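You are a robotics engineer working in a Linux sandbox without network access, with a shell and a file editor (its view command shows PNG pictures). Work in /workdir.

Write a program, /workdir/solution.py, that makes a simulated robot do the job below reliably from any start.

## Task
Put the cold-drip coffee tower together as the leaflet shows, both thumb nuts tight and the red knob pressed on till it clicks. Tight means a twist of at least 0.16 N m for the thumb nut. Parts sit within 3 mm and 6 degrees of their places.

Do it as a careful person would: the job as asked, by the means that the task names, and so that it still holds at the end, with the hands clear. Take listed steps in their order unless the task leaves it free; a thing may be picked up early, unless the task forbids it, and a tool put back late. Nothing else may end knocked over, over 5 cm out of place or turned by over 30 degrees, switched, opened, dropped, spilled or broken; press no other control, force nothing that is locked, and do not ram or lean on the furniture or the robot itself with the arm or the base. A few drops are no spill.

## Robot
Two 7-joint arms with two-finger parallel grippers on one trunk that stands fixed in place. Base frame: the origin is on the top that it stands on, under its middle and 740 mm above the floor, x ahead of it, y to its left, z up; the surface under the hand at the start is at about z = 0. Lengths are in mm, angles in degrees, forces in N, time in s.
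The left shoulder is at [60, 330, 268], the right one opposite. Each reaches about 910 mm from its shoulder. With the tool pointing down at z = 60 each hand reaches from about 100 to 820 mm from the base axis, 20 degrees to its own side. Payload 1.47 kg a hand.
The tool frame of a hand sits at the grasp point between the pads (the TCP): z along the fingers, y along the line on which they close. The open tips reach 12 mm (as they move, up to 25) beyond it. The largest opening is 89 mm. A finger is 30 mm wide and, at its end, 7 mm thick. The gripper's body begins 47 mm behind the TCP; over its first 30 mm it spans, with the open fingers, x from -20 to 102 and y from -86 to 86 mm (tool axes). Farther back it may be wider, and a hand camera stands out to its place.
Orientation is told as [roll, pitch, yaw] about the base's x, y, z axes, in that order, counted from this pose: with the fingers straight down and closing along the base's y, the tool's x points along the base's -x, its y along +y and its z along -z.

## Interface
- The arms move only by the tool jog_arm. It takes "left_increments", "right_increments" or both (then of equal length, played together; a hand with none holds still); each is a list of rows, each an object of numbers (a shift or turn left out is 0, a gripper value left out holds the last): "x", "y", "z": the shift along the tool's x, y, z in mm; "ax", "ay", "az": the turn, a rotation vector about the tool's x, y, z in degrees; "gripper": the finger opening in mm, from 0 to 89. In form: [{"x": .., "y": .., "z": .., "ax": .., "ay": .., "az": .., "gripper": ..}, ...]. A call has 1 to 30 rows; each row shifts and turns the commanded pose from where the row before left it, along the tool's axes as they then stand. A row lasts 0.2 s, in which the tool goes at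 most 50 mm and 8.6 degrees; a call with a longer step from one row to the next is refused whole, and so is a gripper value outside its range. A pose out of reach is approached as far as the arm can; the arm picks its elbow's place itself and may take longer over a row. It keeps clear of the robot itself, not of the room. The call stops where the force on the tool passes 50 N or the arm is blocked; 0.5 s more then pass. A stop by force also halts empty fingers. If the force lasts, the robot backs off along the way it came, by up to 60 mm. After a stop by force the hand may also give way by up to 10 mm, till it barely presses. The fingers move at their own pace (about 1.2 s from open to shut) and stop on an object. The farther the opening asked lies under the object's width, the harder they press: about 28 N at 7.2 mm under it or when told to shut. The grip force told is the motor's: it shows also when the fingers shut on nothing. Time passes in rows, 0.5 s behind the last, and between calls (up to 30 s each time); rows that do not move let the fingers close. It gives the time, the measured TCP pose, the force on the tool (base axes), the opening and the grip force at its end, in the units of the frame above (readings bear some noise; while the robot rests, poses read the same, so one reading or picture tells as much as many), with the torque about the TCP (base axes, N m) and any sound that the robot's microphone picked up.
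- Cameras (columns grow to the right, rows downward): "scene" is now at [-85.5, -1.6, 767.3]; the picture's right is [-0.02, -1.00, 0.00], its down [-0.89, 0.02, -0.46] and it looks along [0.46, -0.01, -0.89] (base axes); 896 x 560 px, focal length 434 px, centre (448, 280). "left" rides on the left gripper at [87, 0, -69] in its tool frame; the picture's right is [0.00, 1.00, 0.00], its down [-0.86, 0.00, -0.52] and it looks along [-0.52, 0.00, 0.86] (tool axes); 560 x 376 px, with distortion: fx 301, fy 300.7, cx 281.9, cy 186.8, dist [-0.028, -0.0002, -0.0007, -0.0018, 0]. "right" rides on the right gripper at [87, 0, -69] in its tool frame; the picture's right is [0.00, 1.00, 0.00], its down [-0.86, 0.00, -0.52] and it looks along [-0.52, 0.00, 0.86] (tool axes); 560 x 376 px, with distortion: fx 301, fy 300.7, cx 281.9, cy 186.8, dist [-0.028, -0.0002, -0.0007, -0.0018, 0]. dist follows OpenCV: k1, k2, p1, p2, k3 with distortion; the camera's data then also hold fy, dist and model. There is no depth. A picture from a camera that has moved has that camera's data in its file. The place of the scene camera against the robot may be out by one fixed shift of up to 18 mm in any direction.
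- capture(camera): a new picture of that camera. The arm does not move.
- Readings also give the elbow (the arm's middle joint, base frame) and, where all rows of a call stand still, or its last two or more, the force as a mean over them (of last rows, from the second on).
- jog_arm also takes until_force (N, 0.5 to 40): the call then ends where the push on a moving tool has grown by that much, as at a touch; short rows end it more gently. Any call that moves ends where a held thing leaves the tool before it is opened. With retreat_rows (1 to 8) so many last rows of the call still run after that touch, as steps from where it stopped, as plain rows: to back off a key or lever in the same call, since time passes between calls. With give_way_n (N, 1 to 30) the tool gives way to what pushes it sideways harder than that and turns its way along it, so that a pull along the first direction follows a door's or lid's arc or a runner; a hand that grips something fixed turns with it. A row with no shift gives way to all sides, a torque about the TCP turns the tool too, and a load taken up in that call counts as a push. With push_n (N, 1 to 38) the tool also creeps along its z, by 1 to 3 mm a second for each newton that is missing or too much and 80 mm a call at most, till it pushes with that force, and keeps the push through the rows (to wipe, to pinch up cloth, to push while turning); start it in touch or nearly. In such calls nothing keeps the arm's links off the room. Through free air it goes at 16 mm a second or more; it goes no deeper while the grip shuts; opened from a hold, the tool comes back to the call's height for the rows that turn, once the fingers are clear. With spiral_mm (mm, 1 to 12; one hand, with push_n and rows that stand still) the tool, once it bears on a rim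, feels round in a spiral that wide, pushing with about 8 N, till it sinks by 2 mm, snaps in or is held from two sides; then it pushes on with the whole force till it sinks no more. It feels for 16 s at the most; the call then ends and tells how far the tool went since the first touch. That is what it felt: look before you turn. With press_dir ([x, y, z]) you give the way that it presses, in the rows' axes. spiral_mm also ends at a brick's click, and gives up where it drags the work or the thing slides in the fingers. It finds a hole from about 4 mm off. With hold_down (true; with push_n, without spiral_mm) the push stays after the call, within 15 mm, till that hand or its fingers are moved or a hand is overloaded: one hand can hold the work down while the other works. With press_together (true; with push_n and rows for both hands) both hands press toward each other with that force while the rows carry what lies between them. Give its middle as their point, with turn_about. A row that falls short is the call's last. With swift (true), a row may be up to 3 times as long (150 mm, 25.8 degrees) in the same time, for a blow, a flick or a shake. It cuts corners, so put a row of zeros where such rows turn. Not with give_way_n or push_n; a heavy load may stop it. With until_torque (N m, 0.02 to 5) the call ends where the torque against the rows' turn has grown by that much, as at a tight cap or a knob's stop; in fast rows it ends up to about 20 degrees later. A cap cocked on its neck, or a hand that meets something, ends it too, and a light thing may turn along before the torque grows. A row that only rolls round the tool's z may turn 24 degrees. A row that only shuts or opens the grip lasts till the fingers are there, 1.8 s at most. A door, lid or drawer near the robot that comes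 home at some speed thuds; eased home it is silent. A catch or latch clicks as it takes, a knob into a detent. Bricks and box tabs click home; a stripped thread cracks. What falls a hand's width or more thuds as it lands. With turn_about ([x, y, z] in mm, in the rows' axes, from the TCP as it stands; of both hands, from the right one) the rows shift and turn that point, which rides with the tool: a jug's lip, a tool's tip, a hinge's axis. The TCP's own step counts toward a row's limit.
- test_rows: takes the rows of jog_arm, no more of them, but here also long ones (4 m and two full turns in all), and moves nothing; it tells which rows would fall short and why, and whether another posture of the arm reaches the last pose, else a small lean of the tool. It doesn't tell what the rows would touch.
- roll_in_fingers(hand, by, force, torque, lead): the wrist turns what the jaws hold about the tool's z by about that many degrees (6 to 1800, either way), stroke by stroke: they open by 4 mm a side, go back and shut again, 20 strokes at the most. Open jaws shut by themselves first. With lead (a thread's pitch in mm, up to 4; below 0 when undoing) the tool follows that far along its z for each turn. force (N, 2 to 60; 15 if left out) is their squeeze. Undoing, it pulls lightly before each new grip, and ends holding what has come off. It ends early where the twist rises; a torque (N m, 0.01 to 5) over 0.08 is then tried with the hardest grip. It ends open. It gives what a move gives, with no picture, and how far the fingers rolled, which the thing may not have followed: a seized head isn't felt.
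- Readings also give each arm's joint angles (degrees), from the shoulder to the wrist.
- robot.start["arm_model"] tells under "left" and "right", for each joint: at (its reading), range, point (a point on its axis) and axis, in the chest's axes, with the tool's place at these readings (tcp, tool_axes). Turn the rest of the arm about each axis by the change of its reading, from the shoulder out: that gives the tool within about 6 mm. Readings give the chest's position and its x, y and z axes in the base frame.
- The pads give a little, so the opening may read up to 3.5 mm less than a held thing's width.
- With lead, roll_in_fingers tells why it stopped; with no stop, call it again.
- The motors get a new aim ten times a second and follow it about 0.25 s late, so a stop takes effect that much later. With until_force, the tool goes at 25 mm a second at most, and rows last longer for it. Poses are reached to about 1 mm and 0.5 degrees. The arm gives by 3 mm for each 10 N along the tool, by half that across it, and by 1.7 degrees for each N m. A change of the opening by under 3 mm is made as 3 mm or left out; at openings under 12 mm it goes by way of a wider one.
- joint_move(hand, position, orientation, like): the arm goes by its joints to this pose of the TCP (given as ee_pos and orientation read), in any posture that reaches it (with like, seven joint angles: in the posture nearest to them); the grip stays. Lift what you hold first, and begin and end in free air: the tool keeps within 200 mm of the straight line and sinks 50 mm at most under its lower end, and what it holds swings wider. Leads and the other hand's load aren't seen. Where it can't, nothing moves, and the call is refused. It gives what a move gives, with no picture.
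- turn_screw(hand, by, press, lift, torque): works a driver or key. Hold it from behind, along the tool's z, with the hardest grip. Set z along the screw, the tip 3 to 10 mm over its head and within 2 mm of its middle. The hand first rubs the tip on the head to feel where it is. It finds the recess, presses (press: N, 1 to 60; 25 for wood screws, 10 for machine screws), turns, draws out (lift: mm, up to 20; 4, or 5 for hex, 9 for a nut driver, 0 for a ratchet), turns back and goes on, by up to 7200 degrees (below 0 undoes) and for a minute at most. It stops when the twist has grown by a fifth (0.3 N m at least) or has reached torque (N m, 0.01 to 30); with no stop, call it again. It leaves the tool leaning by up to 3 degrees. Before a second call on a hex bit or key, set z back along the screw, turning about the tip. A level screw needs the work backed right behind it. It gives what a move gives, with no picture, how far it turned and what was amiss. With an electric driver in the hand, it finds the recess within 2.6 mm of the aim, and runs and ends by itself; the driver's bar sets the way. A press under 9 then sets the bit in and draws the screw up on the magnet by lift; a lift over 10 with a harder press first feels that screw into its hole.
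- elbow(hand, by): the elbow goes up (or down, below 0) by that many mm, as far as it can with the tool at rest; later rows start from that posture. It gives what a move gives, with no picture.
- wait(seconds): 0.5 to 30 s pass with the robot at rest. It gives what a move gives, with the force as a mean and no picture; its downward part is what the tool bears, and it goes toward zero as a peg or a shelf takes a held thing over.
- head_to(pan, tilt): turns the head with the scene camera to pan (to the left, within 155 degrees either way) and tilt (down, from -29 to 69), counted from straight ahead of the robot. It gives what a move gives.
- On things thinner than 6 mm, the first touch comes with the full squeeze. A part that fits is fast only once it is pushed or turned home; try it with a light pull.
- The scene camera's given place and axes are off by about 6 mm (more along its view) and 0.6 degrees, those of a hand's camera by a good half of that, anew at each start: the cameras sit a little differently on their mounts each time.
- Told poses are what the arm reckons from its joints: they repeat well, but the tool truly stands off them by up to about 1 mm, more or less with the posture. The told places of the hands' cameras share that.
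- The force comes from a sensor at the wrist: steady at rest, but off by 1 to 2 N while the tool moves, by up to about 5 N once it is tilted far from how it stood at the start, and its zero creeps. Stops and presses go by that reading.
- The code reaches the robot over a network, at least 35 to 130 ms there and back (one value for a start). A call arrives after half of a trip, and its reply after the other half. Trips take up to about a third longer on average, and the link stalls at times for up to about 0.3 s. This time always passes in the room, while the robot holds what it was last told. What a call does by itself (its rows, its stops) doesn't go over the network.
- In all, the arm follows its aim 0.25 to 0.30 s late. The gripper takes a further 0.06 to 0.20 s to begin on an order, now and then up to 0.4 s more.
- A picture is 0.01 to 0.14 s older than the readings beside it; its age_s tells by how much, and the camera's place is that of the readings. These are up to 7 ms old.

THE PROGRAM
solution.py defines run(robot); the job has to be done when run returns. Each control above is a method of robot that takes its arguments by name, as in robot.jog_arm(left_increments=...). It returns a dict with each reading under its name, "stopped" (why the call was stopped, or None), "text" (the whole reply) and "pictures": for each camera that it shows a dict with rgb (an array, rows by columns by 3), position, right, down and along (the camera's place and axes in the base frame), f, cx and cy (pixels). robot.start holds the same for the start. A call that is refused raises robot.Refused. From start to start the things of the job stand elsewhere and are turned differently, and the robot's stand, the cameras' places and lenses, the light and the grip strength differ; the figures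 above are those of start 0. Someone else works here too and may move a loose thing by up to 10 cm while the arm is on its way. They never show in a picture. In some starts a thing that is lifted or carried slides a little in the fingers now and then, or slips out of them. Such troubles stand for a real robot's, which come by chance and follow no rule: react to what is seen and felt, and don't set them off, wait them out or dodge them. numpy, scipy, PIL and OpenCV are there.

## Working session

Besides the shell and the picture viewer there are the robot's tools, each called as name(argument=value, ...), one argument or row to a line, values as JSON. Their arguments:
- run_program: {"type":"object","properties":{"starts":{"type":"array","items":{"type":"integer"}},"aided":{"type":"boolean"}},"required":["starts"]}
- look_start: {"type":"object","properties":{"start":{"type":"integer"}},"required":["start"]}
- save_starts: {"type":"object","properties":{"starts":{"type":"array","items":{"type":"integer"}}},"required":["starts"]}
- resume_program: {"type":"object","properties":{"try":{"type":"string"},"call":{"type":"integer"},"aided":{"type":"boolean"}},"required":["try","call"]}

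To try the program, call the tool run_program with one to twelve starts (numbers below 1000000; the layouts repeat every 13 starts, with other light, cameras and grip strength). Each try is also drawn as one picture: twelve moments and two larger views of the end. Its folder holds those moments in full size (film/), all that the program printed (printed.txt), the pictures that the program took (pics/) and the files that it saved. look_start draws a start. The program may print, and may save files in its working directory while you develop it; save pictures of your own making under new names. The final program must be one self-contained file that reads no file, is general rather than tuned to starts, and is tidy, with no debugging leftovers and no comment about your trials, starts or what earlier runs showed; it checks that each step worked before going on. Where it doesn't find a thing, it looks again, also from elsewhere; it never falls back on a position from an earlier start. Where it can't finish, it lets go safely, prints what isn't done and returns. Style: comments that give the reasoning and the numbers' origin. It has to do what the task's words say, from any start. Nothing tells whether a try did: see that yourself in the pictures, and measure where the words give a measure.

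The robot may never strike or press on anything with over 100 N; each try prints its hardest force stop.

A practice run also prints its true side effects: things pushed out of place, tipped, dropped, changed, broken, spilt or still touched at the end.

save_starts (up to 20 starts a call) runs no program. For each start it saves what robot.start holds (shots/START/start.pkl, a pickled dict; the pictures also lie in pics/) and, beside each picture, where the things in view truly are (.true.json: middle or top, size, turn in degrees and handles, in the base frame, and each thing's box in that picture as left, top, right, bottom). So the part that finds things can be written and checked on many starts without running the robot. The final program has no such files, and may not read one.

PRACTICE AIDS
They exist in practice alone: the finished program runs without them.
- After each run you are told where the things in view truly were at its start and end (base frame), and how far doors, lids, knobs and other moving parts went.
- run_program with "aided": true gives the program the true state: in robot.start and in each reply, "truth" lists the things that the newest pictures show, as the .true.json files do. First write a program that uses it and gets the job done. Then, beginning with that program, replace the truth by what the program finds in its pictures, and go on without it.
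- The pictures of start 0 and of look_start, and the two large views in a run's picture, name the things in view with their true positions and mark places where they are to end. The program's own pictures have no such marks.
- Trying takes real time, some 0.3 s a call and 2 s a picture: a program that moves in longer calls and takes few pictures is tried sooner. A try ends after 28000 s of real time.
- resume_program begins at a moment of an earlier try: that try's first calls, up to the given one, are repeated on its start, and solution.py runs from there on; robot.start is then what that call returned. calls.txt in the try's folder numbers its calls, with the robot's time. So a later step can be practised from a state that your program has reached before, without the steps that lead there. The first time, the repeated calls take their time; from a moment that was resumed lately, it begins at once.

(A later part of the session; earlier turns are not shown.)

```bash
cd /workdir && cat src/40_arm.py src/50_cell.py src/60_survey.py
```

```text
# ---------------------------------------------------------------- arms

class Link:
    """The robot, and the newest of each of its readings."""

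    def __init__(self, robot):
        self.robot, self.now = robot, dict(robot.start)

    def __call__(self, control, **arguments):
        try:
            reply = getattr(self.robot, control)(**arguments)
        except self.robot.Refused as refusal:
            raise Trouble(f"{control} was refused: {refusal}") from None
        self.now.update(reply)
        return reply


class Arm:
    """One arm: its kinematics, its moves, its camera and what it holds."""

    def __init__(self, link, side):
        self.link, self.side = link, side
        model, chest = link.now["arm_model"][side], np.array(link.now["chest position"])
        chest_axes = np.array(link.now["chest axes"])
        self.rest = np.array(model["at"])
        self.limits = np.array(model["range"]) + (4, -4)
        self.pivots = np.array(model["point"]) @ chest_axes + chest
        self.axles = unit(np.array(model["axis"]) @ chest_axes)
        self.rest_p = np.array(model["tcp"]) @ chest_axes + chest
        self.rest_R = Rotation.from_matrix((np.array(model["tool_axes"]) @ chest_axes).T).as_matrix()
        self.shoulder = flat(self.pivots[0])
        (p, R), picture = self.pose, link.now["pictures"][side]
        self.camera = (picture["position"] - p) @ R, np.array([picture[k] for k in ("right", "down", "along")]) @ R
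        self.mount = np.zeros(7)  # the camera's mount error, see View.correct
        self.held = None  # the held thing, in the tool's frame
        self.grasp = self.taken_from = None  # how it was gripped, and where it stood
        self.set_home(self.raised(0))
        self.aim = self.pose  # rows add to the commanded pose, so it is tracked here

    def reading(self, name):
        return np.array(self.link.now[f"{self.side}_{name}"], float)

    @property
    def pose(self):
        angles = self.reading("orientation")
        return self.reading("ee_pos"), Rotation.from_euler("xyz", angles, degrees=True).as_matrix() @ DOWN

    @property
    def opening(self):
        return float(self.reading("grip_width"))

    def chain(self, joints):
        """The tool's pose and each joint's point and axis at these angles."""
        R, shift = np.eye(3), np.zeros(3)
        points, axles = np.zeros((7, 3)), np.zeros((7, 3))
        for k, change in enumerate(joints - self.rest):
            points[k], axles[k] = R @ self.pivots[k] + shift, R @ self.axles[k]
            R = R @ turn(self.axles[k] * change)
            shift = points[k] - R @ self.pivots[k]
        return R @ self.rest_p + shift, R @ self.rest_R, points, axles

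    def polar(self, p, R):
        """Bearing and distance from the shoulder, and the hand's turn against that bearing."""
        out = flat(p) - self.shoulder
        return bearing(out), length(out), wrap(camera_side(R) - bearing(out))

    def solve(self, p, R):
        """Joint angles for a pose with the elbow straight up, or None. Past 150
        degrees of wrist turn the arm would leave that posture by itself."""
        around, _, twist = self.polar(p, R)
        if abs(twist) > 150:
            return None
        side = np.sign(self.shoulder[1])
        joints = np.array([-side * around, 0, 0, 90, 0, 90, side * twist])
        for _ in range(30):
            at, axes, points, axles = self.chain(joints)
            # 200 mm count as much as a radian; the last row holds the third joint at zero.
            miss = np.r_[(p - at) / 200, np.radians(turn_vector(R @ axes.T)), -0.01 * np.radians(joints[2])]
            if length(miss[:6]) < 0.0005:
                return joints
            slope = np.vstack([np.cross(axles, at - points).T / 200, axles.T, 0.01 * np.eye(7)[2]])
            step = np.degrees(np.linalg.solve(slope.T @ slope + 1e-6 * np.eye(7), slope.T @ miss))
            joints = np.clip(joints + step * min(1, 25 / np.abs(step).max()), *self.limits.T)
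        return None

    def raised(self, around):
        """The posture with the hand drawn in high over everything, at that bearing."""
        return self.solve(self.shoulder + 230 * heading(around) + 540 * UP, tool_axes(around))

    def balls(self, joints):
        """Centres and radii of balls that cover the arm from the upper arm to the wrist."""
        points = self.chain(joints)[2]
        links = [np.linspace(points[a], points[b], n) for a, b, n in ((1, 3, 6), (3, 5, 8), (5, 6, 3))]
        return np.vstack(links), np.r_[np.full(14, 62.0), 62, 58, 45]

    def set_home(self, joints):
        """Notes the posture in which it parks, and balls that cover it there, with hand and column."""
        centres, radii = self.balls(joints)
        ends = [self.chain(joints)[0] + 60 * UP, self.shoulder + 100 * UP, self.shoulder + 180 * UP]
        self.home, self.parked = joints, (np.vstack([centres, ends]), np.r_[radii, 105, 62, 62])

    def body(self):
        """The arm and its hand as they stand, as things that hide others."""
        (p, R), points = self.pose, self.chain(self.reading("joint angles"))[2]
        parts = [Thing("hand", p, R=R, solids=[Solid("black", -170, 30, 20, half=(75, 70), at=(25, 0))])]
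        for a, b in zip(points[[1, 3, 5]], points[[3, 5, 6]]):
            along = Rotation.align_vectors([b - a], [UP])[0].as_matrix()
            parts.append(Thing("link", a, R=along, solids=[Solid("white", -60, length(b - a) + 60, 70)]))
        return parts

    def move(self, poses, step=40.0, touch=None, rest=1):
        """Goes through the poses in straight lines, `step` mm a row. With `touch`
        it stops at that many newtons. Tells whether it was stopped."""
        way = [self.aim]
        for p, R in poses:
            p0, R0 = way[-1]
            swing = turn_vector(R0.T @ R)
            n = int(max(length(p - p0) / step, length(swing) / 8)) + 1
            way += [(p0 + (p - p0) * k / n, R0 @ turn(swing * k / n)) for k in range(1, n + 1)]
        way += [way[-1]] * rest
        while len(way) > 1:
            leg, way = way[:31], way[30:]
            rows = [dict(zip(("x", "y", "z", "ax", "ay", "az"), np.r_[(b - a) @ A, turn_vector(A.T @ B)].tolist()))
                    for (a, A), (b, B) in zip(leg, leg[1:])]
            reply = self.link("jog_arm", **{f"{self.side}_increments": rows}, **({"until_force": touch} if touch else {}))
            if reply["stopped"]:
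                # A stop leaves the commanded pose on the line, where the tool has got to.
                here = self.pose[0]
                line = [(a + (b - a) * share, A) for (a, A), (b, _) in zip(leg, leg[1:]) for share in np.linspace(0, 1, 41)]
                self.aim = min(line, key=lambda pose: length(pose[0] - here))
                return True
            self.aim = leg[-1]
        return False

    def go(self, poses, step=40.0, touch=None):
        """A move through free air, which must end where it was sent."""
        p, R = poses[-1]
        for _ in range(3):
            if self.move(poses, step, touch):
                raise Trouble(f"the {self.side} hand met something on its way")
            if length(self.pose[0] - p) < 2.0 and length(turn_vector(self.pose[1].T @ R)) < 0.8:
                return
            if length(self.pose[0] - p) > 15:
                break
            self.aim, poses = self.pose, [(p, R)]
        self.aim = self.pose
        raise Trouble(f"the {self.side} hand fell short")

    def shift(self, by, step=40.0, touch=None):
        return self.move([(self.aim[0] + by, self.aim[1])], step, touch)

    def swing(self, joints):
        """Goes by the joints, all evenly, so the elbow stays up; rows would let it
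        sag sideways. Legs of 50 degrees keep the tool near the straight line."""
        start = self.reading("joint angles")
        legs = int(np.abs(joints - start)[:4].max() / 50) + 1
        for like in np.linspace(start, joints, legs + 1)[1:]:
            p, R = self.chain(like)[:2]
            angles = Rotation.from_matrix(R @ DOWN).as_euler("xyz", degrees=True)
            reply = self.link("joint_move", hand=self.side, position=p.tolist(), orientation=angles.tolist(), like=like.tolist())
            self.aim = self.pose if reply["stopped"] else (p, R)
            if reply["stopped"]:
                raise Trouble(f"the {self.side} hand was stopped: {reply['stopped']}")

    def roll(self, by, sink=0.0, step=24.0, torque=None):
        """Turns the tool about its z, going `sink` mm along it. With `torque` it stops
        at that many N m. Tells whether it was stopped."""
        n = int(np.ceil(abs(by) / step))
        rows = [{"az": by / n, "z": sink / n}] * n
        reply = self.link("jog_arm", **{f"{self.side}_increments": rows}, **({"until_torque": torque} if torque else {}))
        p, R = self.aim
        self.aim = self.pose if reply["stopped"] else (p + sink * R[:, 2], R @ turn_z(by))
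        return bool(reply["stopped"])

    def grip(self, opening):
        self.link("jog_arm", **{f"{self.side}_increments": [{"gripper": float(np.clip(opening, 0, 89))}]})

    def skin(self, opening=None):
        """Points on the hand and on what it holds, in the tool's frame."""
        own = hand_points(round(self.opening if opening is None else opening))
        return np.vstack([own, self.held.rims()]) if self.held else own

    def look(self, near):
        """A picture from the hand's camera, once the arm has come to rest."""
        self.link("wait", seconds=0.5)
        picture, (p, R) = self.link("capture", camera=self.side)["pictures"][self.side], self.pose
        # The camera's told place wanders by 1 mm against the tool's; a held part must not.
        right, down, along = self.camera[1] @ R.T
        picture = dict(picture, position=p + R @ self.camera[0], right=right, down=down, along=along)
        view = View(picture, [fingers(p, R, self.opening)] + near)
        view.correct(self.mount)
        return view


# ---------------------------------------------------------------- getting about

class Cell:
    """What is known of the table, and clear ways for the hands over it."""

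    def __init__(self, robot):
        self.link = Link(robot)
        self.arms = [Arm(self.link, side) for side in ("left", "right")]
        self.fixed = [Thing("mast", (0, 0, 0))] + [Thing("column", arm.shoulder) for arm in self.arms]
        self.loose = []  # all that stands about on the table
        self.tower = []  # the base and the parts on it
        self.table = self.room = None  # outlines, as rows of (normal, offset)

    @property
    def base(self):
        return self.tower[0]

    def things(self, *but):
        return [t for t in self.fixed + self.loose + self.tower if t not in but]

    def other(self, arm):
        return self.arms[1 - self.arms.index(arm)]

    def gap(self, arm, joints, skin, but=()):
        """The least distance of arm, hand and load from anything, up to 30 mm."""
        if joints is None:
            return -np.inf
        p, R = arm.chain(joints)[:2]
        skin = p + skin @ R.T
        centres, radii = arm.balls(joints)
        gap = 30.0 if skin[:, 2].min() > 1.5 else 0.0
        for thing in self.things(*but):
            if length(flat(thing.p - p)) < thing.radius + 260:
                gap = min(gap, thing.distance(skin).min())
            if thing.height + thing.p[2] > 100 and thing.kind != "column":
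                gap = min(gap, (thing.distance(centres, exact=100) - radii).min())
        if self.room is not None:
            gap = min(gap, depth_in(self.room, skin[::7]).min(), (depth_in(self.room, centres) - radii).min())
        # The other arm is parked while this one moves; the robot refuses to come within 85 mm of it.
        theirs, sizes = self.other(arm).parked
        mine, own = np.vstack([centres, skin[::40]]), np.r_[radii, np.zeros(len(skin[::40]))]
        gap = min(gap, (np.linalg.norm(mine[:, None] - theirs, axis=2) - own[:, None] - sizes).min() - 85)
        return float(gap)

    def way_gap(self, arm, poses, skin, but=(), least=-np.inf):
        """The least gap along a row of poses; it gives up once that is under `least`."""
        gap = np.inf
        for p, R in poses:
            gap = min(gap, self.gap(arm, arm.solve(p, R), skin, but))
            if gap < least or gap == -np.inf:
                break
        return gap

    def climb(self, arm, p, R, margin):
        """Clear poses from this one upward, drawn in or out where straight up isn't clear."""
        skin, poses = arm.skin(), [(p, R)]
        margin = min(margin, self.way_gap(arm, poses, skin) - 1)
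        out = unit(flat(p) - arm.shoulder)
        while p[2] < 520:
            steps = (p + 25 * UP + aside * out for aside in (0, -20, 20, -40))
            p = next((q for q in steps if self.way_gap(arm, [(q, R)], skin) > margin), None)
            if p is None:
                break
            poses.append((p, R))
        return poses

    def can_swing(self, arm, start, end, margin):
        """Whether the even turn of all joints from one posture to another is clear."""
        if start is None or end is None:
            return False
        skin = arm.skin()
        # So many degrees of each joint move the hand by about 25 mm.
        n = int((np.abs(end - start) / (2.5, 2.5, 4, 3.5, 8, 8, 12)).max()) + 2
        ends = min(self.gap(arm, joints, skin) for joints in (start, end))
        least = max(min(margin, ends - 2), 2)
        # Every fourth posture first: most ways that fail do so for a long stretch.
        way = np.linspace(start, end, n)
        return all(self.gap(arm, joints, skin) > least for k in (2, 0, 1, 3) for joints in way[k::4])

    def travel(self, arm, p, R):
        """Takes the hand to a pose: up, across by the joints and down, as low as is clear."""
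        self.park(self.other(arm))
        # The valve in its holder, 114 mm, is the tallest part that might stand there unseen.
        lowest = 130 - min((arm.skin() @ axes.T)[:, 2].min() for axes in (R, arm.aim[1]))
        side = np.sign(arm.shoulder[1])
        for margin in (20, 7):
            up, down = self.climb(arm, *arm.aim, margin), self.climb(arm, p, R, margin)
            tops = [[k for k, (q, _) in enumerate(way) if q[2] >= min(lowest, way[-1][0][2])][::2] for way in (up, down)]
            for around, (i, j) in itertools.product((None, -35 * side), sorted(itertools.product(*tops), key=sum)):
                stops = [arm.solve(*up[i]) if i else arm.reading("joint angles"), arm.solve(*down[j])]
                if around is not None:
                    # A detour by a point in front of the shoulder, where the elbow has most room.
                    front = arm.shoulder + 330 * heading(around) + max(up[i][0][2], down[j][0][2], 380) * UP
                    stops.insert(1, arm.solve(front, tool_axes(around)))
                if all(self.can_swing(arm, a, b, margin) for a, b in zip(stops, stops[1:])):
                    if i:
                        arm.go(up[1:i + 1])
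                    for joints in stops[1:]:
                        arm.swing(joints)
                    if j:
                        arm.go(down[j - 1::-1])
                    return
        raise Trouble(f"the {arm.side} hand has no clear way")

    def park(self, arm):
        p, R = arm.chain(arm.home)[:2]
        if length(arm.pose[0] - p) > 10:
            self.travel(arm, p, R)

    def choose_homes(self):
        """Each arm parks as far round to its own side as there is room."""
        for arm in self.arms:
            for around in (50, 25):
                home = arm.raised(around * np.sign(arm.shoulder[1]))
                if self.gap(arm, home, hand_points(89)) > 20:
                    arm.set_home(home)
                    arm.swing(home)
                    break


def depth_in(outline, pts):
    """How far points lie inside a convex outline."""
    return -(pts[..., :2] @ outline[:, :2].T + outline[:, 2]).max(-1)


# ---------------------------------------------------------------- finding the parts

# Large and plain things come first: once found, they can't be taken for others.
SEARCH_ORDER = ("leaflet", "base", "tank", "walnut", "beech", "holder", "lid", "dish", "funnel",
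                "cylinder", "carafe", "filter", "knob", "nut", "nut")
# Poses to look from, in rounds: x, y, z and the camera's side for the left hand,
# mirrored for the right. All lie over the leaflet, which is 265 mm high.
LOOKOUTS = ((), ((190, 50, 330, 0), (520, 220, 420, 0)),
            ((330, 220, 430, 110), (330, 400, 430, -120), (620, 150, 380, -20), (120, 130, 380, -60)))
SOCKET = np.array([40.0, 0.0, 6.0])  # where the valve stands in its holder


def off_by(thing, mm, degrees, rise=0.4):
    """How far off an upright thing may be, for `fit`."""
    return thing, (mm, mm, rise, 0.2, 0.2, 0 if thing.is_round else degrees)


class Survey(Cell):
    """Finds the things on the table, and keeps an eye on them."""

    def __init__(self, robot):
        super().__init__(robot)
        self.scene_mount = np.zeros(7)

    def look(self, arm):
        return arm.look(self.other(arm).body())

    def overview(self):
        picture = self.link("capture", camera="scene")["pictures"]["scene"]
        view = View(picture, self.arms[0].body() + self.arms[1].body())
        view.correct(self.scene_mount)
        return view

    def look_from(self, arm, poses):
        """Pictures from those of the poses that the hand can get to."""
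        views = []
        for p, R in poses:
            if self.way_gap(arm, [(p, R)], arm.skin()) > 10:
                try:
                    self.travel(arm, p, R)
                except Trouble:
                    continue
                views.append(self.look(arm))
        self.park(arm)
        return views

    def outline_table(self, view):
        """The hands keep over the table, for a wall may stand right behind any edge,
        and over the strip in which the arms stand and their elbows swing."""
        green = cv2.morphologyEx((view.odds["table"] > 0.6).astype(np.uint8), cv2.MORPH_OPEN, np.ones((7, 7)))
        _, labels, stats, _ = cv2.connectedComponentsWithStats(green)
        pixels = np.argwhere(labels == 1 + stats[1:, cv2.CC_STAT_AREA].argmax())[::7, ::-1]
        top = view.on_level(pixels, 0)[:, :2]
        self.table = ConvexHull(top).equations
        self.room = ConvexHull(np.vstack([top, list(itertools.product((-400, 400), (-450, 450)))])).equations

    def refine(self, thing, views, reaches=(7, 5, 3, 2, 2)):
        """Fits a standing thing to its edges in the nearest views. Gives the share
        of them that was found, or None if no view shows it."""
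        top = thing.p + thing.height * UP
        views = [v for v in views if v.shows(v.project(top), 10) and not v.hidden(top[None], self.things(thing))[0]]
        views = sorted(views, key=lambda v: length(v.eye - top))[:4]
        return fit([off_by(thing, 5, 3)], views, self.things(thing), reaches=reaches)[0] if views else None

    def is_gone(self, thing, views):
        """Whether the bare table shows where a thing was known to stand; through the clear carafe it shows by half."""
        return any(view.share("table", thing, self.things(thing)) > 0.8 for view in views)

    def missing(self, kinds):
        kinds = list(kinds)
        for thing in self.loose + self.tower:
            if thing.kind in kinds:
                kinds.remove(thing.kind)
        return kinds

    def search(self, kinds, views):
        """Looks for things of these kinds in the pictures, by colour and then by their edges."""
        chart, found = Map(views), []
        for kind in kinds:
            score, thing = chart.best(kind, self.things())
            note("found", kind, score, thing.p, thing.yaw)
            # Clear things score 0.2 to 0.6, the others over 0.4; the arms' white flanges pass for a filter at 0.4.
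            if score > (0.5 if kind == "filter" else 0.2):
                self.loose.append(thing)
                found.append(thing)
                if kind == "holder":
                    self.find_valve(thing, views)
        for thing in found:
            shelves = [t for t in self.loose if t.kind in ("walnut", "beech") and thing.is_round]
            thing.p[2] = 10 * any(t.distance(thing.p + 5 * UP[None])[0] < 0 for t in shelves)
        # Until the cameras are trued on the base, the pictures don't agree on edges.
        self.prune([t for t in found if self.tower], views)

    def prune(self, things, views):
        """Forgets those of the things whose edges the pictures don't bear out."""
        for thing in things:
            found = None if thing.kind == "leaflet" else self.refine(thing, views)
            note("refined", thing.kind, found, thing.p, thing.yaw)
            if found is not None and found < 0.3:
                self.loose.remove(thing)

    def find_valve(self, holder, views):
        """The holder looks alike from both ends, but for the valve in one of them."""
        self.loose = [t for t in self.loose if t.kind != "valve"]
        if self.missing(["valve"]):
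            ends = [holder.moved(holder.p, holder.R @ turn_z(half)) for half in (0, 180)]
            stems = [Thing("stem", end.world(SOCKET), solids=SHAPES["valve"][2:]) for end in ends]
            brass = [sum(view.share("brass", stem, self.things(holder)) for view in views) for stem in stems]
            note("valve", brass)
            holder.R = ends[int(np.argmax(brass))].R
            self.loose.append(Thing("valve", holder.world(SOCKET)))

    def rounds(self):
        """Pictures from ever more places."""
        for spots in LOOKOUTS:
            views = []
            for arm, mirror in zip(self.arms, (1, -1)):
                views += self.look_from(arm, [(np.array([x, mirror * y, z], float), tool_axes(mirror * side))
                                              for x, y, z, side in spots])
            yield views if spots else [self.overview()] + [self.look(arm) for arm in self.arms]

    def survey(self, views=()):
        """Brings the stock of things up to date, looking from more places while one is missing."""
        views = list(views)
        for number, more in enumerate(self.rounds()):
            views += more
            if number == 1:
                self.loose = [t for t in self.loose if t.kind == "leaflet" or not self.is_gone(t, views)]
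                self.prune(self.loose[:], views)
            if number >= 1:
                self.search(self.missing(SEARCH_ORDER), views)
                if not self.missing(SEARCH_ORDER):
                    break

    def calibrate(self, arm):
        """Finds the hand camera's mount error from views of the tower's base, with the wrist turned all ways."""
        out = flat(self.base.p) - arm.shoulder
        over = arm.shoulder + unit(out) * np.clip(length(out), 260, 570)
        spots = ((0, 380, -120), (0, 270, -120), (0, 270, -40), (0, 270, 40), (0, 270, 120), (70, 290, 120))
        views = self.look_from(arm, [(over - back * unit(out) + z * UP, tool_axes(bearing(out) + twist))
                                     for back, z, twist in spots])
        self.tower[0] = Map(views, self.base.p[:2], 200).best("base", self.things(self.base))[1]
        found, = fit([off_by(self.base, 10, 3)], views, mount=arm.mount, reaches=(16, 12, 8, 5, 3, 2, 2))
        note("calibrated", arm.side, arm.mount, found, self.base.p, self.base.yaw)
        if found < 0.6:
            raise Trouble(f"the {arm.side} camera doesn't make out the tower's base")
        return views

    def get_bearings(self):
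        """Finds the base and the leaflet roughly, trues all cameras on the base, then finds the rest."""
        for arm in self.arms:
            arm.go([(flat(arm.pose[0]) + max(arm.pose[0][2], 400) * UP, arm.pose[1])])
        for arm in self.arms:
            arm.swing(arm.home)
        self.link("head_to", pan=0, tilt=62)
        self.outline_table(self.overview())
        views = []
        for more in self.rounds():
            views += more
            self.search(self.missing(("leaflet", "base")), views)
            if not self.missing(("leaflet", "base")):
                break
        self.tower = [t for t in self.loose if t.kind == "base"]
        if not self.tower:
            raise Trouble("the tower's base is nowhere to be seen")
        self.loose.remove(self.base)
        self.choose_homes()
        views = [view for arm in self.arms for view in self.calibrate(arm)]
        # The scene camera may be 25 mm out, more than the fit catches: start from the plain shift.
        self.scene_mount[:] = 0
        scene = self.overview()
        seen = Map([scene], self.base.p[:2], 200).best("base", self.things(self.base))[1]
        self.scene_mount[:3] = flat(self.base.p - seen.p) @ scene.told_axes
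        scene.correct(self.scene_mount)
        found, = fit([(self.base, np.zeros(6))], [scene], mount=self.scene_mount, reaches=(9, 7, 5, 3, 2, 2))
        note("scene", found, self.scene_mount)
        for leaflet in self.loose[:]:
            self.loose[0] = Map([scene], leaflet.p[:2], 320).best("leaflet", self.things(leaflet))[1]
        self.survey(views)
```

```bash
cd /workdir && cat src/70_plan.py src/80_job.py dev/hook.py
```

```text
# ---------------------------------------------------------------- choosing grasps

# One step of the leaflet. The part is lined up on `onto`, `x` mm along it. Its
# foot ends `seat` mm over the table, and the close fit begins `entry` mm above
# that. It is gripped across `width`, with the fingertips `tips` mm over its foot.
Step = collections.namedtuple("Step", "kind onto seat entry width tips x", defaults=[0.0])
STEPS = [
    Step("carafe", "base", 16.0, 6.5, 45, 52.5),
    Step("funnel", "carafe", 71.0, 7.0, 48, 9.0),
    Step("walnut", "base", 118.0, 77.5, 58, 2.5),
    Step("cylinder", "walnut", 98.0, 30.0, 42, 43.0),
    Step("filter", "cylinder", 102.0, 54.0, 6, 59.0),
    Step("dish", "filter", 150.5, 23.5, 46, 8.0),
    Step("beech", "base", 196.0, 21.0, 58, 2.5),
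    Step("nut", "base", 211.5, 5.5, 24, 6.5, -POST_X),
    Step("nut", "base", 211.5, 5.5, 24, 6.5, POST_X),
    Step("tank", "beech", 186.0, 20.0, 56, 52.0),
    Step("valve", "tank", 179.0, 30.0, 8, 88.0),
    Step("lid", "valve", 257.0, 30.0, 56, 9.0),
    Step("knob", "valve", 283.0, 5.0, 20, 5.0),
]
STEP_OF = {step.kind: step for step in STEPS}
# A way to hold a part: the fingers lean by `tilt`, the hand is `shift` mm off the
# middle toward its camera, which is on the side of that bearing.
Grasp = collections.namedtuple("Grasp", "score arm tilt shift camera opening")


def grasp_pose(thing, grasp):
    """Where the tool must be to hold a thing; tilted, a corner of the fingers hangs lower."""
    step, R = STEP_OF[thing.kind], tool_axes(grasp.camera, grasp.tilt)
    tips = max(step.tips, 2.5 + 15.5 * abs(np.sin(np.radians(grasp.tilt))))
    return thing.p + grasp.shift * heading(grasp.camera) + tips * UP - tip_reach(step.width) * R[:, 2], R


def way_out(thing, grasp):
    """From a grasp straight up, out of any socket, then back along the fingers."""
    p, R = grasp_pose(thing, grasp)
    lifted = p + (36 if thing.kind == "valve" else 8) * UP
    return [(p, R)] + [(lifted - back * R[:, 2], R) for back in (0, 25, 50, 75)]


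class Planner(Survey):
    """Chooses the hand, the side to grip from, and where to set a part down."""

    def __init__(self, robot):
        super().__init__(robot)
        self.tried = collections.Counter()  # grasps begun, by part, arm and tilt

    def seat_of(self, step):
        """The part where it belongs, on the axis of what takes it."""
        onto = next(t for t in self.tower if t.kind == step.onto)
        return Thing(step.kind, flat(onto.world((step.x, 0, onto.height))) + (self.base.p[2] + step.seat) * UP, R=self.base.R)

    def over_tower(self, seat):
        """How far over its seat a part passes above the whole tower."""
        return max(t.p[2] + t.height for t in self.tower) + 18 - seat.p[2]

    def best_side(self, thing, arm, tilt, shift, in_tower=False, but=(), least=1.5):
        """The best side from which to hold a thing, on the table or in its seat."""
        step = STEP_OF[thing.kind]
        best = Grasp(-np.inf, arm, tilt, shift, 0, 0)
        sides = np.arange(0, 360, 5.0 if in_tower else 10.0) if thing.is_round else (thing.yaw, thing.yaw + 180)
        # What ends under the fingertips is always near them; it only must not be touched.
        under = [t for t in self.tower[1:] if t.p[2] + t.height < thing.p[2] + step.tips + 10]
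        options = []
        for camera, spare in itertools.product(sides, (12,) if in_tower else (20, 10, 4)):
            grasp = best._replace(camera=camera, opening=step.width + spare)
            _, distance, twist = arm.polar(*grasp_pose(thing, grasp))
            # In mm of room: a wound wrist, a stretched arm and tight fingers cost a little.
            options.append((abs(twist) / 90 + abs(distance - 420) / 200 + (20 - spare) / 4, grasp))
        for cost, grasp in sorted(options, key=lambda option: option[0]):
            # Past 10 mm more room is no gain.
            needed = max(best.score + cost, least)
            if needed >= 10:
                break
            skin, (p, R) = hand_points(grasp.opening), grasp_pose(thing, grasp)
            way = [(p + rise * UP, R) for rise in np.linspace(0, self.over_tower(thing), 9)] if in_tower else way_out(thing, grasp)
            gap = min(self.way_gap(arm, way, skin, [thing, *but, *under], needed), 10)
            if gap > needed and self.way_gap(arm, way[:1], skin, but) > min(least, 0.5):
                best = grasp._replace(score=gap - cost)
        return best

    def plan(self, thing, seat=None, but=(), least=1.5):
        """The best grasp of a thing, and whether it can go from there straight into
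        its seat; None if no hand can get at it."""
        options = []
        for tilt in (0, 15, -15, 30, -30, 42, -42):
            for arm, shift in itertools.product(self.arms, (0,) if thing.is_round else (0, 20, -20, 40, -40)):
                # A grasp that was tried twice in vain gives way to others.
                cost = abs(tilt) / 8 + abs(shift) / 10 + 8 * (self.tried[thing.kind, arm, tilt] // 2)
                pick = self.best_side(thing, arm, tilt, shift, but=but, least=least)
                if np.isfinite(pick.score) and seat:
                    place = self.best_side(seat, arm, tilt, shift, in_tower=True)
                    options.append((min(pick.score, place.score + 6) - cost, pick, True))
                # Setting a part down on the way is worth as much as 6 mm of room; the valve can't stand.
                if thing.kind != "valve":
                    options.append((pick.score - cost - 6, pick, False))
            options = [option for option in options if np.isfinite(option[0])]
            if options and tilt <= 0 and max(option[0] for option in options) > 4 - abs(tilt) / 4:
                break
        return max(options, key=lambda option: option[0])[1:] if options else None

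    def in_the_way(self, thing):
        """A part that stands on a shelf or over its edge."""
        for other in self.loose:
            if other.kind in STEP_OF and other.is_round and other.kind != "valve" and not thing.is_round:
                if thing.distance(flat(other.p)[None] + thing.p[2] + 5 * UP)[0] < other.radius + 2:
                    return other
        return None

    def blocker(self, thing):
        """The nearest part without which a hand could get at a thing."""
        others = [t for t in self.loose if t.kind in STEP_OF and t.kind != "valve" and t is not thing]
        for other in sorted(others, key=lambda t: length(t.p - thing.p))[:3]:
            if self.plan(thing, but=[other]) and self.plan(other):
                return other
        return None

    def free_spot(self, kind, grasp, seat=None):
        """A place to set down a held part, from which it can later go into its seat,
        and the grasp that puts it there."""
        spots = np.array([(x, y, 0.0) for x in range(160, 600, 30) for y in range(-420, 421, 30)])
        spots = spots[depth_in(self.table, spots) > 120]
        room = np.min([t.distance(spots + z * UP, exact=300) for t in self.things() for z in (5, 60, 150)], axis=0)
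        room -= Thing(kind, (0, 0, 0)).radius
        # 70 mm round it let the open hand in from any side; the middle suits both arms.
        worth = np.minimum(room, 70) - np.linalg.norm(spots - (330, 0, 0), axis=1) / 12
        for k in np.argsort(-worth)[:60]:
            thing = Thing(kind, spots[k], bearing(spots[k] - grasp.arm.shoulder))
            down = self.best_side(thing, grasp.arm, grasp.tilt, grasp.shift)
            if room[k] > 15 and down.score > 2 and (seat is None or (self.plan(thing, seat) or (None, False))[1]):
                return thing, down
        raise Trouble(f"there is no room to set the {kind} down")


# ---------------------------------------------------------------- the job

TOUCH = 4.0  # N; the wrist's reading wanders by 1 to 2 N on the move
PUSH = 12.0  # N; enough for a part's chamfer to shove the arm aside by a millimetre
TIGHT = 0.24  # N m; 0.16 is asked, and the wrist's reading is good to about 0.03
NUT_DOWN = 206.0  # mm; the foot of a nut that bears on the beech shelf
# Where to try next when a part stands on a rim, in mm along and across the fingers' faces.
PECKS = ((0, 0), (0, 0), (0.7, 0), (-0.7, 0), (0, 0.7), (0, -0.7), (1.4, 0), (-1.4, 0), (0, 1.3), (0, -1.3))


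class Job(Planner):
    """Takes the parts up and puts the tower together."""

    # ------------------------------------------------------------ taking up and setting down

    def check_grip(self, arm):
        """The pads give by up to 3.5 mm; if the fingers are closer, the part is gone."""
        if arm.opening < STEP_OF[arm.held.kind].width - 3.5:
            kind, arm.held = arm.held.kind, None
            raise Trouble(f"the {kind} slipped out of the fingers")

    def approach(self, thing, grasp):
        """Brings the open hand over a part and has a close look at it and its neighbours."""
        arm = grasp.arm
        self.travel(arm, *way_out(thing, grasp)[-1])
        arm.grip(grasp.opening)
        view = self.look(arm)
        views = [view, self.overview()]
        for other in self.loose + self.tower[:1]:
            if other.kind != "leaflet" and self.is_gone(other, views):
                raise Trouble(f"the {other.kind} is no longer where it was")
        found, = fit([off_by(thing, 8, 4)], [view], self.things(thing), reaches=(12, 9, 6, 3, 2, 2))
        note("hover", found, thing.p, thing.yaw)
        if found < 0.4:
            self.loose.remove(thing)
            raise Trouble(f"the {thing.kind} doesn't show where it was expected")
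        for other in self.loose:
            if other is not thing and other.kind != "leaflet" and length(other.p - thing.p) < other.radius + 130:
                self.refine(other, [view])

    def pick(self, thing, grasp):
        arm, width = grasp.arm, STEP_OF[thing.kind].width
        self.approach(thing, grasp)
        if not thing.is_round:
            grasp = grasp._replace(camera=grasp.camera + wrap(thing.yaw - grasp.camera, 180))
        way = way_out(thing, grasp)
        arm.go(way[-1:])
        try:
            arm.go(way[-2::-1], step=5, touch=TOUCH)
            arm.grip(width - 10)
            if abs(arm.opening - width + 0.5) > 2.5:
                raise Trouble(f"the fingers didn't close on the {thing.kind}")
            found, = fit([off_by(thing, 3, 2)], [self.look(arm)], self.things(thing), reaches=(6, 3, 2, 2))
            arm.held, arm.grasp, arm.taken_from = thing.seen_from(*arm.pose), grasp, thing
            note("held", found, arm.held.p, arm.opening)
            self.loose.remove(thing)
            arm.move(way[1:], step=15)
            self.check_grip(arm)
        except Trouble:
            arm.grip(grasp.opening)
            arm.move(way[-1:], step=15)
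            raise

    def pose_for(self, arm, goal, camera):
        """The tool's pose that stands the held part upright on the goal, the camera near that bearing."""
        part, R = arm.held.carried_by(*arm.pose), arm.pose[1]
        swing = wrap(camera - camera_side(R))
        if not part.is_round:
            swing += wrap(goal.yaw - part.yaw - swing, 180)
        R = turn(np.degrees(np.cross(turn_z(swing) @ part.R[:, 2], UP))) @ turn_z(swing) @ R
        return goal.p - R @ arm.held.p, R

    def find_in_hand(self, arm, view):
        """Looks how the part lies in the fingers now."""
        self.check_grip(arm)
        part = arm.held.carried_by(*arm.pose)
        found, = fit([(part, (1, 1, 0.3, 0.3, 0.3, 0 if part.is_round else 1))], [view], self.things(), reaches=(4, 3, 2, 2))
        held = part.seen_from(*arm.pose)
        note("in hand", found, held.p - arm.held.p, turn_vector(held.R @ arm.held.R.T))
        arm.held = held

    def put_down(self, arm, goal, grasp):
        """Stands the held part on the table, or the valve in its holder."""
        way = way_out(goal, grasp)
        self.travel(arm, *way[-1])
        view = self.look(arm)
        self.find_in_hand(arm, view)
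        p, R = self.pose_for(arm, goal, grasp.camera)
        arm.go([(q + p - way[0][0], R) for q, _ in way[:0:-1]], step=5, touch=TOUCH)
        arm.move([(p - 6 * UP, R)], step=1.5, touch=TOUCH)
        part, arm.held = arm.held.carried_by(*arm.pose), None
        note("put down", part.p, goal.p)
        arm.grip(grasp.opening)
        self.loose.append(Thing(part.kind, flat(part.p) + goal.p[2] * UP, part.yaw))
        arm.go([(q + p - way[0][0], R) for q, _ in way[1:]], step=15)

    def fetch(self, step):
        """Gets a part into a hand, in a grip from which it can go into the tower."""
        for _ in range(5):
            seat = self.seat_of(step)
            choice = [t for t in self.loose if t.kind == step.kind]
            if not choice:
                raise Trouble(f"the {step.kind} is nowhere to be seen")
            thing = min(choice, key=lambda t: length(t.p - seat.p))
            other = self.in_the_way(thing)
            plan = None if other else self.plan(thing, seat)
            if plan is None:
                other = other or self.blocker(thing)
                if other:
                    thing, seat = other, None
                plan = self.plan(thing, seat) or self.plan(thing, seat, least=0.0)
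            if plan is None:
                raise Trouble(f"no hand can get at the {thing.kind}")
            grasp, direct = plan
            self.tried[thing.kind, grasp.arm, grasp.tilt] += 1
            note("plan", thing.kind, grasp.arm.side, grasp[2:], grasp.score, direct)
            self.pick(thing, grasp)
            if direct:
                return grasp.arm
            self.put_down(grasp.arm, *self.free_spot(thing.kind, grasp, seat))
        raise Trouble(f"the {step.kind} can't be gripped as the tower needs it")

    # ------------------------------------------------------------ fitting

    def find_tower(self, view, but=()):
        """Looks where the base is; the parts on it go with it."""
        base = self.base
        riders = [t.seen_from(base.p, base.R) for t in self.tower[1:]]
        found, = fit([(base, (3, 3, 0.3, 0.1, 0.1, 1))], [view], self.things(base) + list(but), reaches=(6, 4, 3, 2, 2))
        # It stands on the table: what the fit gives for height and lean is only noise.
        base.p, base.R = flat(base.p), turn_z(base.yaw)
        for part, rider in zip(self.tower[1:], riders):
            moved = rider.carried_by(base.p, base.R)
            part.p, part.R = moved.p, moved.R
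        note("tower", found, base.p, base.yaw)
        return found

    def measure(self, step, arm, close=True):
        """Looks where the tower and the held part are, in one and the same
        picture, so that the errors of arm and camera fall out."""
        view = self.look(arm)
        self.find_in_hand(arm, view)
        part = arm.held.carried_by(*arm.pose)
        self.find_tower(view, [part])
        onto = next(t for t in self.tower if t.kind == step.onto)
        if onto is not self.base and close:
            before = onto.p
            seen, = fit([(onto, (1, 1, 0.2, 0.1, 0.1, 0 if onto.is_round else 0.3))], [view], self.things(onto) + [part], reaches=(4, 3, 2, 2))
            note("onto", seen, onto.p - before)

    def line_up(self, arm, goal, above):
        """Brings the held part's foot to `above` mm over the goal, within 0.3 mm.

        The motors take no step under 1 mm or half a degree, so the hand backs off
        by more than that and comes again, which lands anew to about 0.25 mm."""
        for attempt in range(9):
            part = arm.held.carried_by(*arm.pose)
            miss = goal.p + above * UP - part.p
            twist = 0.0 if part.is_round else wrap(goal.yaw - part.yaw, 180)
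            if length(miss[:2]) + POST_X * abs(np.radians(twist)) / 2 < 0.3 + 0.04 * attempt and abs(miss[2]) < 1.2:
                break
            gain = 1.0 if attempt == 0 else 0.6
            p, R = arm.aim[0] + gain * miss, turn_z(gain * twist) @ arm.aim[1]
            arm.move([(p + (2.5, 2.5, 4), turn_z(0 if part.is_round else 1.5) @ R), (p, R)], rest=2)
        note("  line", attempt, miss, twist)

    def insert(self, step, arm, camera):
        """Lowers the held part into its seat; where it stands on a rim, lifts it and tries beside."""
        above = step.entry + 3
        for along, across in PECKS:
            self.measure(step, arm)
            seat = self.seat_of(step)
            goal = seat.moved(seat.p + along * heading(camera) + across * heading(camera + 90))
            p, R = self.pose_for(arm, goal, camera)
            arm.move([(p + above * UP, R)], rest=2)
            self.line_up(arm, goal, above)
            touched = arm.shift(-12 * UP, step=1.0, touch=PUSH)
            if not touched:
                touched = arm.shift(-(above - 5) * UP, step=1.5, touch=PUSH)
            self.check_grip(arm)
            left = arm.held.carried_by(*arm.pose).p[2] - seat.p[2]
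            note("down", touched, left, arm.pose[0] - p, arm.reading("force"), arm.reading("wrist_torque"))
            if left < 2.5:
                return
            above = max(left, step.entry if left > step.entry - 3 else 0) + 3
            arm.shift(7 * UP)
        raise Trouble(f"the {step.kind} doesn't go into its seat")

    def place(self, step, arm):
        seat = self.seat_of(step)
        grasp = self.best_side(seat, arm, arm.grasp.tilt, arm.grasp.shift, in_tower=True)
        note("place", grasp[2:], grasp.score)
        if not np.isfinite(grasp.score):
            raise Trouble(f"the hand has no room to bring the {step.kind} in")
        high = self.over_tower(seat)
        p, R = self.pose_for(arm, seat, grasp.camera)
        self.travel(arm, p + high * UP, R)
        self.measure(step, arm, close=False)
        p, R = self.pose_for(arm, self.seat_of(step), grasp.camera)
        arm.go([(p + high * UP, R)])
        try:
            arm.go([(p + (step.entry + 9) * UP, R)], step=5, touch=TOUCH)
            self.insert(step, arm, grasp.camera)
            part = arm.held.carried_by(*arm.pose)
            if step.kind == "nut":
                self.tighten(arm, part)
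            if step.kind == "knob":
                self.press_on(arm, part)
            arm.held = None
            self.tower.append(part)
        finally:
            if not arm.held:
                arm.grip(grasp.opening)
            arm.move([(flat(arm.aim[0]) + (p[2] + high + 10) * UP, arm.aim[1])], step=15)
        view = self.look(arm)
        self.find_tower(view)
        found, = fit([(part, (2, 2, 1, 0.5, 0.5, 0 if part.is_round else 1))], [view], self.things(part), reaches=(5, 3, 2, 2))
        note("check", found, self.base.local(part.p))

    def twist(self, arm):
        self.link("wait", seconds=0.5)
        return float(arm.reading("wrist_torque")[2])

    def tighten(self, arm, nut):
        """Runs a nut down in strokes of the wrist, and pulls it up to the torque."""
        step = STEP_OF["nut"]
        around = bearing(nut.p - arm.shoulder)
        p, R = flat(nut.p) + (NUT_DOWN + 5.5 + tip_reach(step.width)) * UP, tool_axes(around + 120)
        arm.held = None
        arm.grip(step.width + 10)
        arm.shift(35 * UP, step=10)
        arm.swing(arm.solve(p + 35 * UP, R))
        arm.go([(p + 4 * UP, R)], step=5, touch=TOUCH)
        for stroke in range(16):
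            if stroke:
                arm.grip(step.width + 10)
                arm.roll(arm.polar(*arm.aim)[2] - 120)
            arm.move([(p + (2, 2, 4), R), (p, R)], rest=2)
            arm.grip(step.width - 10)
            zero = self.twist(arm)
            note("grip", arm.opening, arm.pose[0] - p, arm.reading("force"), arm.reading("wrist_torque"))
            stopped = arm.roll(240, sink=1.5, step=8, torque=0.1)
            note("stroke", stroke, stopped, arm.polar(*arm.pose)[2], self.twist(arm) - zero, arm.pose[0] - p, arm.reading("force"), arm.reading("wrist_torque"))
            if stopped:
                for _ in range(30):
                    got = self.twist(arm) - zero
                    note("pull", got, arm.polar(*arm.pose)[2])
                    if abs(got) > TIGHT:
                        nut.p[2] = NUT_DOWN
                        return
                    if arm.polar(*arm.pose)[2] < -140:
                        break
                    arm.roll(3)
        raise Trouble("the nut doesn't come tight")

    def press_on(self, arm, knob):
        for _ in range(12):
            arm.shift(-1.5 * UP, step=1)
            note("press", self.link.now["text"][-500:-130], arm.held.carried_by(*arm.pose).p, arm.reading("force"))
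            if "click" in self.link.now["text"] or abs(arm.reading("force")[2]) > 42:
                break
        knob.p[2] = 277

    # ------------------------------------------------------------ the whole

    def put_back(self):
        """Stands whatever a hand holds where it is safe."""
        for arm in self.arms:
            if arm.held and arm.opening < STEP_OF[arm.held.kind].width - 3.5:
                arm.held = None
            if arm.held and arm.held.kind == "valve":
                self.put_down(arm, arm.taken_from, arm.grasp)
            elif arm.held:
                self.put_down(arm, *self.free_spot(arm.held.kind, arm.grasp))

    def fell_into_seat(self, step):
        """A part that slipped out over the tower may have fallen where it belongs."""
        seat = self.seat_of(step)
        arm = min(self.arms, key=lambda a: abs(length(seat.p - a.shoulder) - 450))
        over = flat(seat.p) + (seat.p[2] + self.over_tower(seat) + 60) * UP
        views = self.look_from(arm, [(over, tool_axes(bearing(seat.p - arm.shoulder) + twist)) for twist in (-60, 60)])
        part = seat.moved(seat.p)
        found, = fit([(part, (2, 2, 2, 2, 2, 0 if part.is_round else 1))], views, self.things(), reaches=(5, 3, 2, 2))
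        note("seat?", found, part.p - seat.p, turn_vector(part.R @ seat.R.T))
        if found > 0.5 and length(part.p - seat.p) < 2 and part.R[2, 2] > np.cos(np.radians(3)) and step.kind not in ("nut", "knob"):
            self.tower.append(part)
            return True
        return False

    def run(self):
        self.get_bearings()
        for step in STEPS:
            for attempt in range(5):
                try:
                    if attempt:
                        self.put_back()
                        if self.missing([step.kind]) and self.fell_into_seat(step):
                            break
                        self.survey()
                    self.place(step, self.fetch(step))
                    self.tried.clear()
                    break
                except Trouble as trouble:
                    note("TROUBLE", trouble)
                    print(f"{step.kind}: {trouble}")
                    if "nowhere" in str(trouble): return
            else:
                return
        for arm in self.arms:
            self.park(arm)


def run(robot):
    Job(robot).run()


# ======== dev hooks
import sys, pickle, traceback, time, copy
np.set_printoptions(precision=2, suppress=True, linewidth=200)
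NAMES={'tower base':'base','glass carafe':'carafe','drip funnel':'funnel','walnut shelf':'walnut','grounds cylinder':'cylinder','stemmed filter':'filter','spreader dish':'dish','beech shelf':'beech','water tank':'tank','drip valve':'valve','tank lid':'lid','thumb nut':'nut','valve knob':'knob','draining holder':'holder','leaflet':'leaflet'}
JOB=[]; LOG=[]; LOOKS=[]
def note(*a):
    j=JOB[0]
    LOG[0].write('%.0f #%d '%(j.link.now['t'],len(LOOKS)-1)+' '.join(('%.2f'%x if isinstance(x,float) else str(np.array(x,float)) if isinstance(x,tuple) else str(x)) for x in a).replace('\n',' | ')+'\n'); LOG[0].flush()
_call=Link.__call__
def _logged(self,control,**kw):
    r=_call(self,control,**kw)
    LOG[1].write('%s %s -> %s\n'%(control,{k:(len(v) if k.endswith('increments') else v) for k,v in kw.items()},r.get('text','').replace('\n',' | ')[:2000]))
    if control=='capture':
        j=JOB[0]; c=kw['camera']; pic=dict(r['pictures'][c]); name='look_%03d'%len(LOOKS); LOOKS.append(name)
        cv2.imwrite(name+'.png',pic.pop('rgb')[:,:,::-1])
        arm=[a for a in j.arms if a.side==c]
        pk=lambda ts:[(t.kind,t.p,t.R) for t in ts]
        pickle.dump(dict(pic=pic,camera=c,state={k:v for k,v in self.now.items() if k not in('pictures','truth')},truth=r.get('truth'),loose=pk(j.loose),tower=pk(j.tower),
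            mount=arm[0].mount.copy() if arm else None,cam=arm[0].camera if arm else None,held=pk([arm[0].held])[0] if arm and arm[0].held else None),open(name+'.pkl','wb'))
    return r
Link.__call__=_logged
_init=Job.__init__
def _i(self,robot): JOB.append(self); _init(self,robot)
Job.__init__=_i
_run=run
def run(robot):
    LOG.extend([open('log.txt','w'),open('wire.txt','w')]); t0=time.process_time()
    try: _run(robot)
    except Exception:
        LOG[0].write(traceback.format_exc()); print(traceback.format_exc()[-300:])
    note('END cpu',time.process_time()-t0)
    for f in LOG: f.close()
```

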